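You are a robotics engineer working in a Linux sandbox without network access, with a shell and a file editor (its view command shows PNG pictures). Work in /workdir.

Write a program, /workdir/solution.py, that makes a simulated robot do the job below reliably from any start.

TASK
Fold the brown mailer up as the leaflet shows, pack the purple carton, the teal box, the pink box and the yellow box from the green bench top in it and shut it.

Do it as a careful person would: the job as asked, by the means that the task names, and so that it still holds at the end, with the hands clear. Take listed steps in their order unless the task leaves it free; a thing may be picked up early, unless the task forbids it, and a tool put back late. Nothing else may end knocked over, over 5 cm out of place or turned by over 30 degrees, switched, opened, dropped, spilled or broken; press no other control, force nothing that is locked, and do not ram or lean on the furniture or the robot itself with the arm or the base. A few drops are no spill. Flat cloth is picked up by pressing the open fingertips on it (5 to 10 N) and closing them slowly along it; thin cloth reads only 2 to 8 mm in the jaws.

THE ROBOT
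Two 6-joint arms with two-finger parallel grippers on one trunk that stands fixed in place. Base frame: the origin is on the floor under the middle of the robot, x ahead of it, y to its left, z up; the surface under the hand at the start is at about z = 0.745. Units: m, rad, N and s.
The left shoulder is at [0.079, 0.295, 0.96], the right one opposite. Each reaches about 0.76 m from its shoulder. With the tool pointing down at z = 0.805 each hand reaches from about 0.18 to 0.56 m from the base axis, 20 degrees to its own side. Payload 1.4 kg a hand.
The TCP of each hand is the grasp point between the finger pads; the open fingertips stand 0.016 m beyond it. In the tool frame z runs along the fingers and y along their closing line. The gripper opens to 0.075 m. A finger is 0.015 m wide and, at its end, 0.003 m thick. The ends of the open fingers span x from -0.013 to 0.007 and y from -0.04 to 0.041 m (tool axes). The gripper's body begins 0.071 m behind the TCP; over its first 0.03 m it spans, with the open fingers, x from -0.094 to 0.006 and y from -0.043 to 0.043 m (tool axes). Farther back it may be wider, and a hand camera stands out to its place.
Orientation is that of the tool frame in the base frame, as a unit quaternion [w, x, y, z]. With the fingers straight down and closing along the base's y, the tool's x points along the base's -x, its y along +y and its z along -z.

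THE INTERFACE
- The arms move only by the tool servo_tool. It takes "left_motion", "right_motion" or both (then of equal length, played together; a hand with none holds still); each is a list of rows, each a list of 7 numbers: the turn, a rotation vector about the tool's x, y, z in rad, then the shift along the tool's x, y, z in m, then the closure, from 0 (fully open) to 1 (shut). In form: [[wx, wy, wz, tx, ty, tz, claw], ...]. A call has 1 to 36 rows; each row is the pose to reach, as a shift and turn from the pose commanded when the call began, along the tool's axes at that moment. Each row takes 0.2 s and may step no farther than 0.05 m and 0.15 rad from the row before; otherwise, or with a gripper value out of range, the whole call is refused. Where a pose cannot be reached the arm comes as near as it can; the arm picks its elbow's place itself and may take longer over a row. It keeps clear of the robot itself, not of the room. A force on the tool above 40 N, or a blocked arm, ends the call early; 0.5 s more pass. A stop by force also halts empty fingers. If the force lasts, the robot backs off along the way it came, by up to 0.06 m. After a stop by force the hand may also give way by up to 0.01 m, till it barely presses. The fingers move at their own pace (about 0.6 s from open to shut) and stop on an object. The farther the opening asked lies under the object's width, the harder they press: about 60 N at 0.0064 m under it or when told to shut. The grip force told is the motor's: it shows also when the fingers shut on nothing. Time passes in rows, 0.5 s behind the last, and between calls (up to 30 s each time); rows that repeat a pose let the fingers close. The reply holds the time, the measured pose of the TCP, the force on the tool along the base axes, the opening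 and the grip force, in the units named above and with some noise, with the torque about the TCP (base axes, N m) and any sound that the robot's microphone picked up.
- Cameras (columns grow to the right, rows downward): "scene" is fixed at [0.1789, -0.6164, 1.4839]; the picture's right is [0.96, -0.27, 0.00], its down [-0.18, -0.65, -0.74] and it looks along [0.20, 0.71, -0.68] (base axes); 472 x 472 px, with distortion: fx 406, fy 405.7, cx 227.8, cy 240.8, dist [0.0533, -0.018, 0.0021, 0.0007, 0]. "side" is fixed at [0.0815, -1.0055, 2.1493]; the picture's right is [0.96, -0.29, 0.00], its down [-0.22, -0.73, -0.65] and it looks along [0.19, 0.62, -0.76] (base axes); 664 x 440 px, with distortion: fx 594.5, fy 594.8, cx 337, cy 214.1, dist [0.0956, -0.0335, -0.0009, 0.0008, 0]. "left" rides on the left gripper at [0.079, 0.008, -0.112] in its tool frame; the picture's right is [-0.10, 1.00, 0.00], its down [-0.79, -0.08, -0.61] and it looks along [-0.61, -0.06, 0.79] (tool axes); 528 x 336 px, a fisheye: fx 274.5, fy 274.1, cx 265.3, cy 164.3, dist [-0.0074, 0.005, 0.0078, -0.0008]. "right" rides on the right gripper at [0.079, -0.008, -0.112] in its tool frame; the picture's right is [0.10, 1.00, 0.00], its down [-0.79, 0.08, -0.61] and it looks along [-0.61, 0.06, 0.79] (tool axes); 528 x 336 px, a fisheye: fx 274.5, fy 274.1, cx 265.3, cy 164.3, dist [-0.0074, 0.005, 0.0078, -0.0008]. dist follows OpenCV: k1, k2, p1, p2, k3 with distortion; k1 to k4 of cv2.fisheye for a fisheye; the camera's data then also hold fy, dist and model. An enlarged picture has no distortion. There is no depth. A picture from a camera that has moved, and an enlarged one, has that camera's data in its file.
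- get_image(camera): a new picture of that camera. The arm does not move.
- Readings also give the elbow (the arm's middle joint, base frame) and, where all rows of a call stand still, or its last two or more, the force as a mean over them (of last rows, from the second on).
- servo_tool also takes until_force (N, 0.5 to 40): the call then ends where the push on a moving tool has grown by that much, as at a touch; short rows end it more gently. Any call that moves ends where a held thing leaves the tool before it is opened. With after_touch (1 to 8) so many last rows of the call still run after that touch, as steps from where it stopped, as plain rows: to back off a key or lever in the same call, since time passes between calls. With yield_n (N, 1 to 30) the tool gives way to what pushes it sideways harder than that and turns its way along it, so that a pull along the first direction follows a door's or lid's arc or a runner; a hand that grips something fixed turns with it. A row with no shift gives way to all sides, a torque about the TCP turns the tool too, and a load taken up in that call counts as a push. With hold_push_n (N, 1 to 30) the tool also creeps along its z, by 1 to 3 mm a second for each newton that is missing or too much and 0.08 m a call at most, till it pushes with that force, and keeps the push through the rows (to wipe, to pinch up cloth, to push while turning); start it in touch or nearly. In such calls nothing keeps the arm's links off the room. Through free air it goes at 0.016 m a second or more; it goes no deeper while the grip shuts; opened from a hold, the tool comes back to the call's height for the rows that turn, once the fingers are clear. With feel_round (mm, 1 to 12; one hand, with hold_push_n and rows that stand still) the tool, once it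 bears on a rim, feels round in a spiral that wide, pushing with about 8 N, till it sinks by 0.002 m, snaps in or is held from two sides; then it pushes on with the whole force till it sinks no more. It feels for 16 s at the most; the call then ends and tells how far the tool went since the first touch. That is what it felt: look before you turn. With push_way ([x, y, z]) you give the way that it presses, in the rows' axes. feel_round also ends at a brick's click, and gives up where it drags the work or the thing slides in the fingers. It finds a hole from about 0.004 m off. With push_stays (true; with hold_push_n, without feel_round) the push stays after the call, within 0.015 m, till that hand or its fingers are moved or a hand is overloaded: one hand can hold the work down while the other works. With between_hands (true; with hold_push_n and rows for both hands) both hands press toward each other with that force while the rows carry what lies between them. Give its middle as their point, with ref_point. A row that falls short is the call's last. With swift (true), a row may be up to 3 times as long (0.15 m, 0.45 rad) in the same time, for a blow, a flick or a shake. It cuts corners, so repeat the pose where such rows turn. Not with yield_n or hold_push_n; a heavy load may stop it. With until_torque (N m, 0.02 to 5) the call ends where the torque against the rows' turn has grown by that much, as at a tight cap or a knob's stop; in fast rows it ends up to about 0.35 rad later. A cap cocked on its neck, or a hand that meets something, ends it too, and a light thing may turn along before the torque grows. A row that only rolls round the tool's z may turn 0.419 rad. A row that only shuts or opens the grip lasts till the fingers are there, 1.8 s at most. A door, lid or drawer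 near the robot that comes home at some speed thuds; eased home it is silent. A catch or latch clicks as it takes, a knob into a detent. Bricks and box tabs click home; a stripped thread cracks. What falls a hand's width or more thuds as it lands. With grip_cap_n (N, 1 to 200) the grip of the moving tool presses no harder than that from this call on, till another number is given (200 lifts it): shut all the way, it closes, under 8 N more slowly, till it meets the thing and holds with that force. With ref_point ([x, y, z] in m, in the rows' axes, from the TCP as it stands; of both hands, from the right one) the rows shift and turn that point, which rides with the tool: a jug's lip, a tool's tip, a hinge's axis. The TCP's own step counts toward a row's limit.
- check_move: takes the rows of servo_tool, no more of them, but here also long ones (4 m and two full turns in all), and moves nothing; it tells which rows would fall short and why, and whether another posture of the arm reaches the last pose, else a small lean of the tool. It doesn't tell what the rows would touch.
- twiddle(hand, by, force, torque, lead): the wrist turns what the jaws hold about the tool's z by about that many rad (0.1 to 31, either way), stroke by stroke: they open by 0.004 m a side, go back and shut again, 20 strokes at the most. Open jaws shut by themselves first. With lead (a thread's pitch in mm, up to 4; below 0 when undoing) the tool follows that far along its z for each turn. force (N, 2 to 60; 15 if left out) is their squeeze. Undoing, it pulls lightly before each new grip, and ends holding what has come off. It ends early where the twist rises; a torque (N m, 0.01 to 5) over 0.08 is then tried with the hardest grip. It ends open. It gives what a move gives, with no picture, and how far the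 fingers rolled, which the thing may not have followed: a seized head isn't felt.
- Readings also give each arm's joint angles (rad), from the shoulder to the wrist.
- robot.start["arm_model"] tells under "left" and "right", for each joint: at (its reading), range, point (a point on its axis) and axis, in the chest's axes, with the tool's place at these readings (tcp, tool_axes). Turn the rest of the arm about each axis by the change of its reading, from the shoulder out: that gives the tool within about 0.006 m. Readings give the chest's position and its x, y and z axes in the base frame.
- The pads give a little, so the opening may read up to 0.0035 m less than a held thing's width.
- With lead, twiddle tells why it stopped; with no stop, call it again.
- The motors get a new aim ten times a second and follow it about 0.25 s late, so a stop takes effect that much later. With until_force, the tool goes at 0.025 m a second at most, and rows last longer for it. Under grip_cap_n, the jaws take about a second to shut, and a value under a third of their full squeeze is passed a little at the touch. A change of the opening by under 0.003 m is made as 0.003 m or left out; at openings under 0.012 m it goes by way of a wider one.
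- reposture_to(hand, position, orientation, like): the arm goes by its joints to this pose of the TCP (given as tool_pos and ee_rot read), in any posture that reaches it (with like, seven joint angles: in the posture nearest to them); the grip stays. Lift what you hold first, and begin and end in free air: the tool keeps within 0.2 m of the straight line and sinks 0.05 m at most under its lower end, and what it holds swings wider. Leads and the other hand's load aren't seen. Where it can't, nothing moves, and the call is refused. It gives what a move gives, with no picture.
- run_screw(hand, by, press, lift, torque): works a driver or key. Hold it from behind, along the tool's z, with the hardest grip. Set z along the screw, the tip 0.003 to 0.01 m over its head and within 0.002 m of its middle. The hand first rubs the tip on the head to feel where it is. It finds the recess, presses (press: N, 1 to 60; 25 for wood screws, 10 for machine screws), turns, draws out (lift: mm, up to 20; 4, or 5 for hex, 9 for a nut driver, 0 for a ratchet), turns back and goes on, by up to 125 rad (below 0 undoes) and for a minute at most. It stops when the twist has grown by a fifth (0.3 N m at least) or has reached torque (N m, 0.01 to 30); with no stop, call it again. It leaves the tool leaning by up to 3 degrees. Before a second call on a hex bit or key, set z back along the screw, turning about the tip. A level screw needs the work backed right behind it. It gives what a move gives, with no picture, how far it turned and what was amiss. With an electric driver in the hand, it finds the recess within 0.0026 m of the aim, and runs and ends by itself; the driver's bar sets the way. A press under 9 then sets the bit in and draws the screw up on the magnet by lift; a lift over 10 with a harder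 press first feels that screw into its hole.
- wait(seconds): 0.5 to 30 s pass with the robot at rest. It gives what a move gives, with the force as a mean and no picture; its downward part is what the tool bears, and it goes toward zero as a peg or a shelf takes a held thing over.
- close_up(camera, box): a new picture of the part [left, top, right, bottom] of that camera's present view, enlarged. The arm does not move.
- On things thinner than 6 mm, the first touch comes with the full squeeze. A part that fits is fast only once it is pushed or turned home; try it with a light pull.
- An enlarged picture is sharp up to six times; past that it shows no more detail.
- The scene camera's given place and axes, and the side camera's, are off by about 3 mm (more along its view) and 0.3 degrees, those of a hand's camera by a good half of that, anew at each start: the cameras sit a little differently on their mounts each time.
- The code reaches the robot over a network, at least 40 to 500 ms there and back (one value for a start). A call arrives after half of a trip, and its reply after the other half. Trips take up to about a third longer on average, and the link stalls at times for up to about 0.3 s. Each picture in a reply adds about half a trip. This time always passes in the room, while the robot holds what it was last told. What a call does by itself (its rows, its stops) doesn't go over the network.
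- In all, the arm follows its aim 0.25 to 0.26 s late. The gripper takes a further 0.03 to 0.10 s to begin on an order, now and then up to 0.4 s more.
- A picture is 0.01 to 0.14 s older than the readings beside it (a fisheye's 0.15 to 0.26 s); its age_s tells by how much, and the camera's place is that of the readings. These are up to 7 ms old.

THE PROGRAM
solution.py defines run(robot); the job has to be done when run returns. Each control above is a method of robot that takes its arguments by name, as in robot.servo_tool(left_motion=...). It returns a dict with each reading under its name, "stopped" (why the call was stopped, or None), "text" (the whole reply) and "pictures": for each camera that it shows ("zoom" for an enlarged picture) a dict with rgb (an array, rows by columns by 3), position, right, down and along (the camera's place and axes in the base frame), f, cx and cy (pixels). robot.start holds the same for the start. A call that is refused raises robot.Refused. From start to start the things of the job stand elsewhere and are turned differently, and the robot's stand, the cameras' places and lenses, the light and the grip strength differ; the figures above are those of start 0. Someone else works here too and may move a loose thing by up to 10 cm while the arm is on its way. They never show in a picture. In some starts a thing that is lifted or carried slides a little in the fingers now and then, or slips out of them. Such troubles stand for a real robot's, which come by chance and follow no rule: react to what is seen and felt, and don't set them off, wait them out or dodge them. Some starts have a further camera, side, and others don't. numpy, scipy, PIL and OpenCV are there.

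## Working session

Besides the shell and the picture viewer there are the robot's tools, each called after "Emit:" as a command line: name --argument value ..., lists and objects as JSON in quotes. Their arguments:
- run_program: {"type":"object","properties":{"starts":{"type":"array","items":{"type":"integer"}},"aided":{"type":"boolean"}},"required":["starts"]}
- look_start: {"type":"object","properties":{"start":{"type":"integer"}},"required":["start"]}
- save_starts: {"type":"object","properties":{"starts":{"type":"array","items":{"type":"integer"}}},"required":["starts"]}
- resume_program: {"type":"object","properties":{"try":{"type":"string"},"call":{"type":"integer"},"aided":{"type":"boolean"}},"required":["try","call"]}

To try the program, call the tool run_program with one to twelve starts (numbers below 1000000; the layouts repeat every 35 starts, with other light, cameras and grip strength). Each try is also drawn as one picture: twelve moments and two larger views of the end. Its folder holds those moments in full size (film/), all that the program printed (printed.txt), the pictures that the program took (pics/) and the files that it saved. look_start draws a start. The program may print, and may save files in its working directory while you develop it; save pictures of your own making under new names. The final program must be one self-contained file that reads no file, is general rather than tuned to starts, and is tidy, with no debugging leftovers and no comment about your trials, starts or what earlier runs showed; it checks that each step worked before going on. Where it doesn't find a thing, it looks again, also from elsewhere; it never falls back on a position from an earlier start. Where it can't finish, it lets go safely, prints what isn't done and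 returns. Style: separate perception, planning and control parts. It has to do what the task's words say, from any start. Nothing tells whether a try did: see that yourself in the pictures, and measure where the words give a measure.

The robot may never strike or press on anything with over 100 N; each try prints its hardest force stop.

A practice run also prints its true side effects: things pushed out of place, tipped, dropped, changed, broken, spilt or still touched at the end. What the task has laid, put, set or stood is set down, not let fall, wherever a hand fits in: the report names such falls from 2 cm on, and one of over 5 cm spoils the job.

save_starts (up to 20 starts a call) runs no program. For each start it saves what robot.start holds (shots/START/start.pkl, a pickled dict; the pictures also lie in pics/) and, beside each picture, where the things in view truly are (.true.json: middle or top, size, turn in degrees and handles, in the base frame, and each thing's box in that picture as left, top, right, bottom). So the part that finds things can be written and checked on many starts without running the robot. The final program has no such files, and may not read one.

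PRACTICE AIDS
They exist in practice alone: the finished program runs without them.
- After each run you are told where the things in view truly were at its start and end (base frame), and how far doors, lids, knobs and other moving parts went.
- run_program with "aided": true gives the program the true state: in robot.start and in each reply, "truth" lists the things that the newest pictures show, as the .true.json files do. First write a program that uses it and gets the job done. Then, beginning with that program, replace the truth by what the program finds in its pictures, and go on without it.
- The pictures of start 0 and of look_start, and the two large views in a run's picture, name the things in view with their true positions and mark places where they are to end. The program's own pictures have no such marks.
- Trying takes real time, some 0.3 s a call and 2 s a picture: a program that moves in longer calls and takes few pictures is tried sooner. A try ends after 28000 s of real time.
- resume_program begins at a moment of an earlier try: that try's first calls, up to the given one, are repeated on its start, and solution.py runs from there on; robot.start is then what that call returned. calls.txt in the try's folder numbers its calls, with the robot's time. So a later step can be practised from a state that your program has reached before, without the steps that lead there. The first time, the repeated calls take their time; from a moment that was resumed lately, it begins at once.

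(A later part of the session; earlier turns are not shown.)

View /workdir/runs/093_start183/film.png

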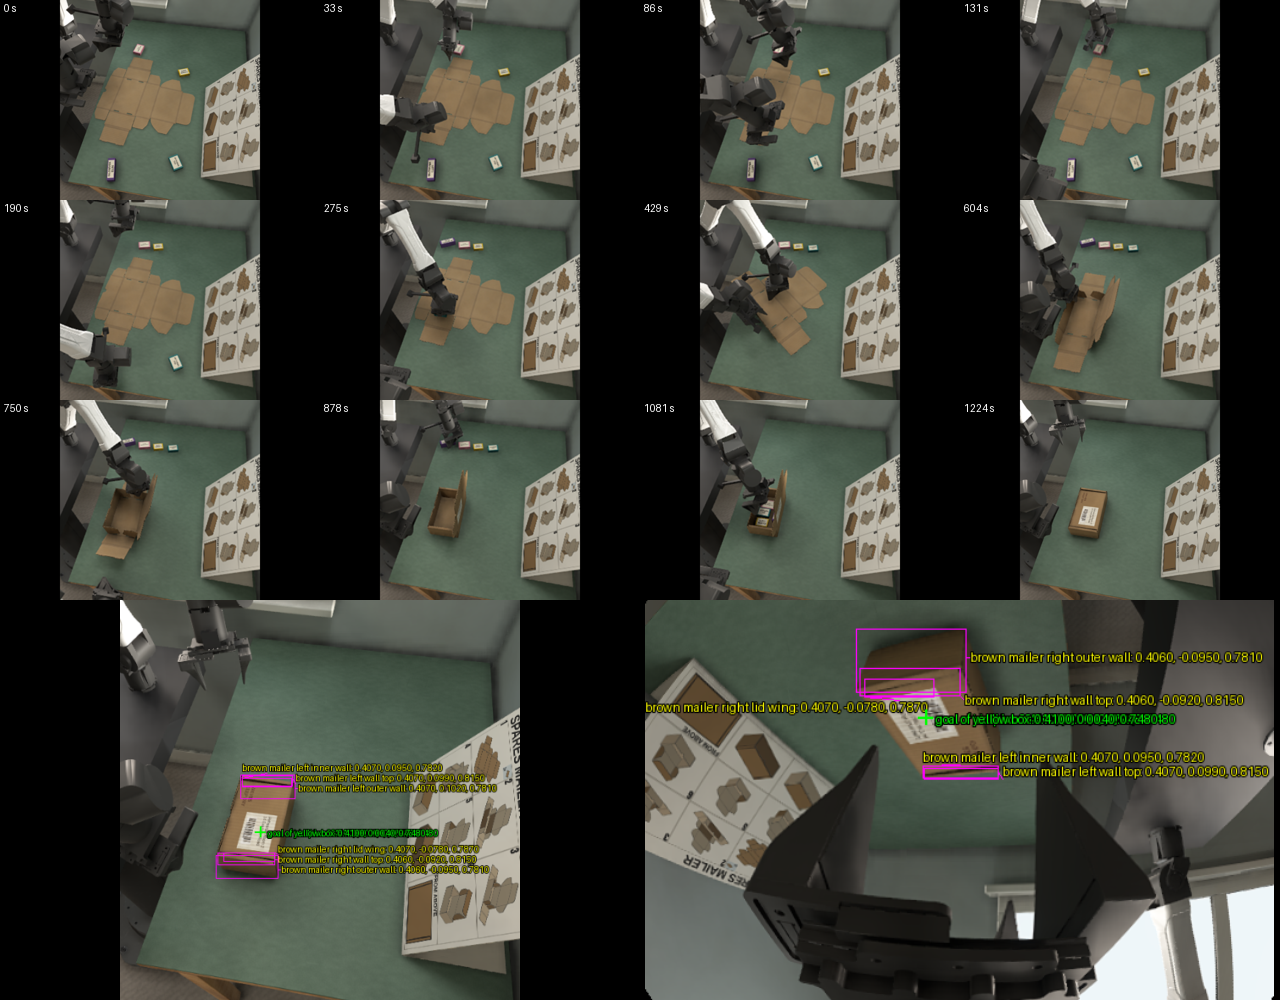

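View /workdir/runs/093_start192/film.png

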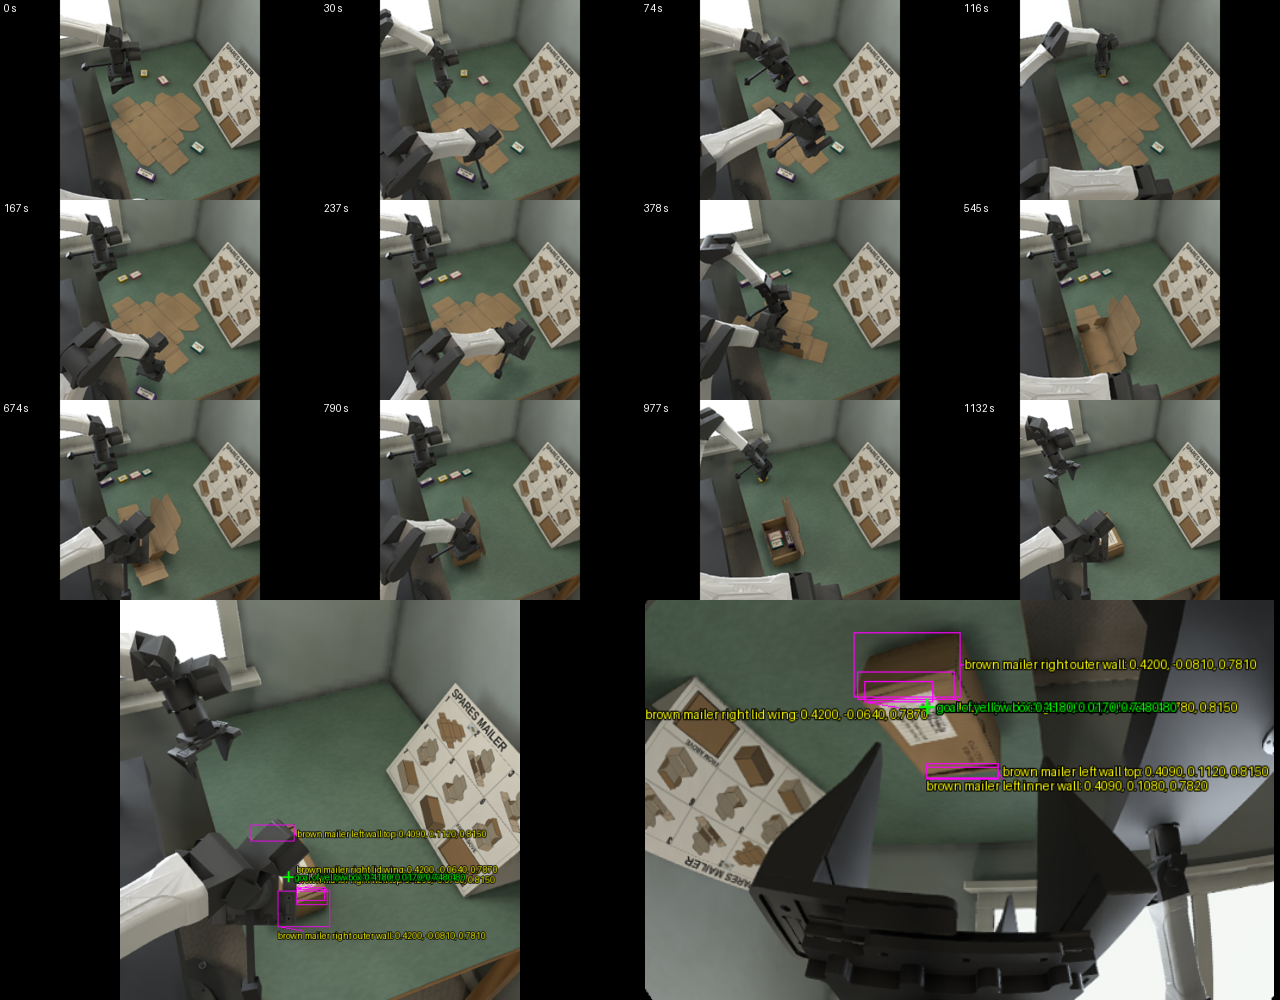

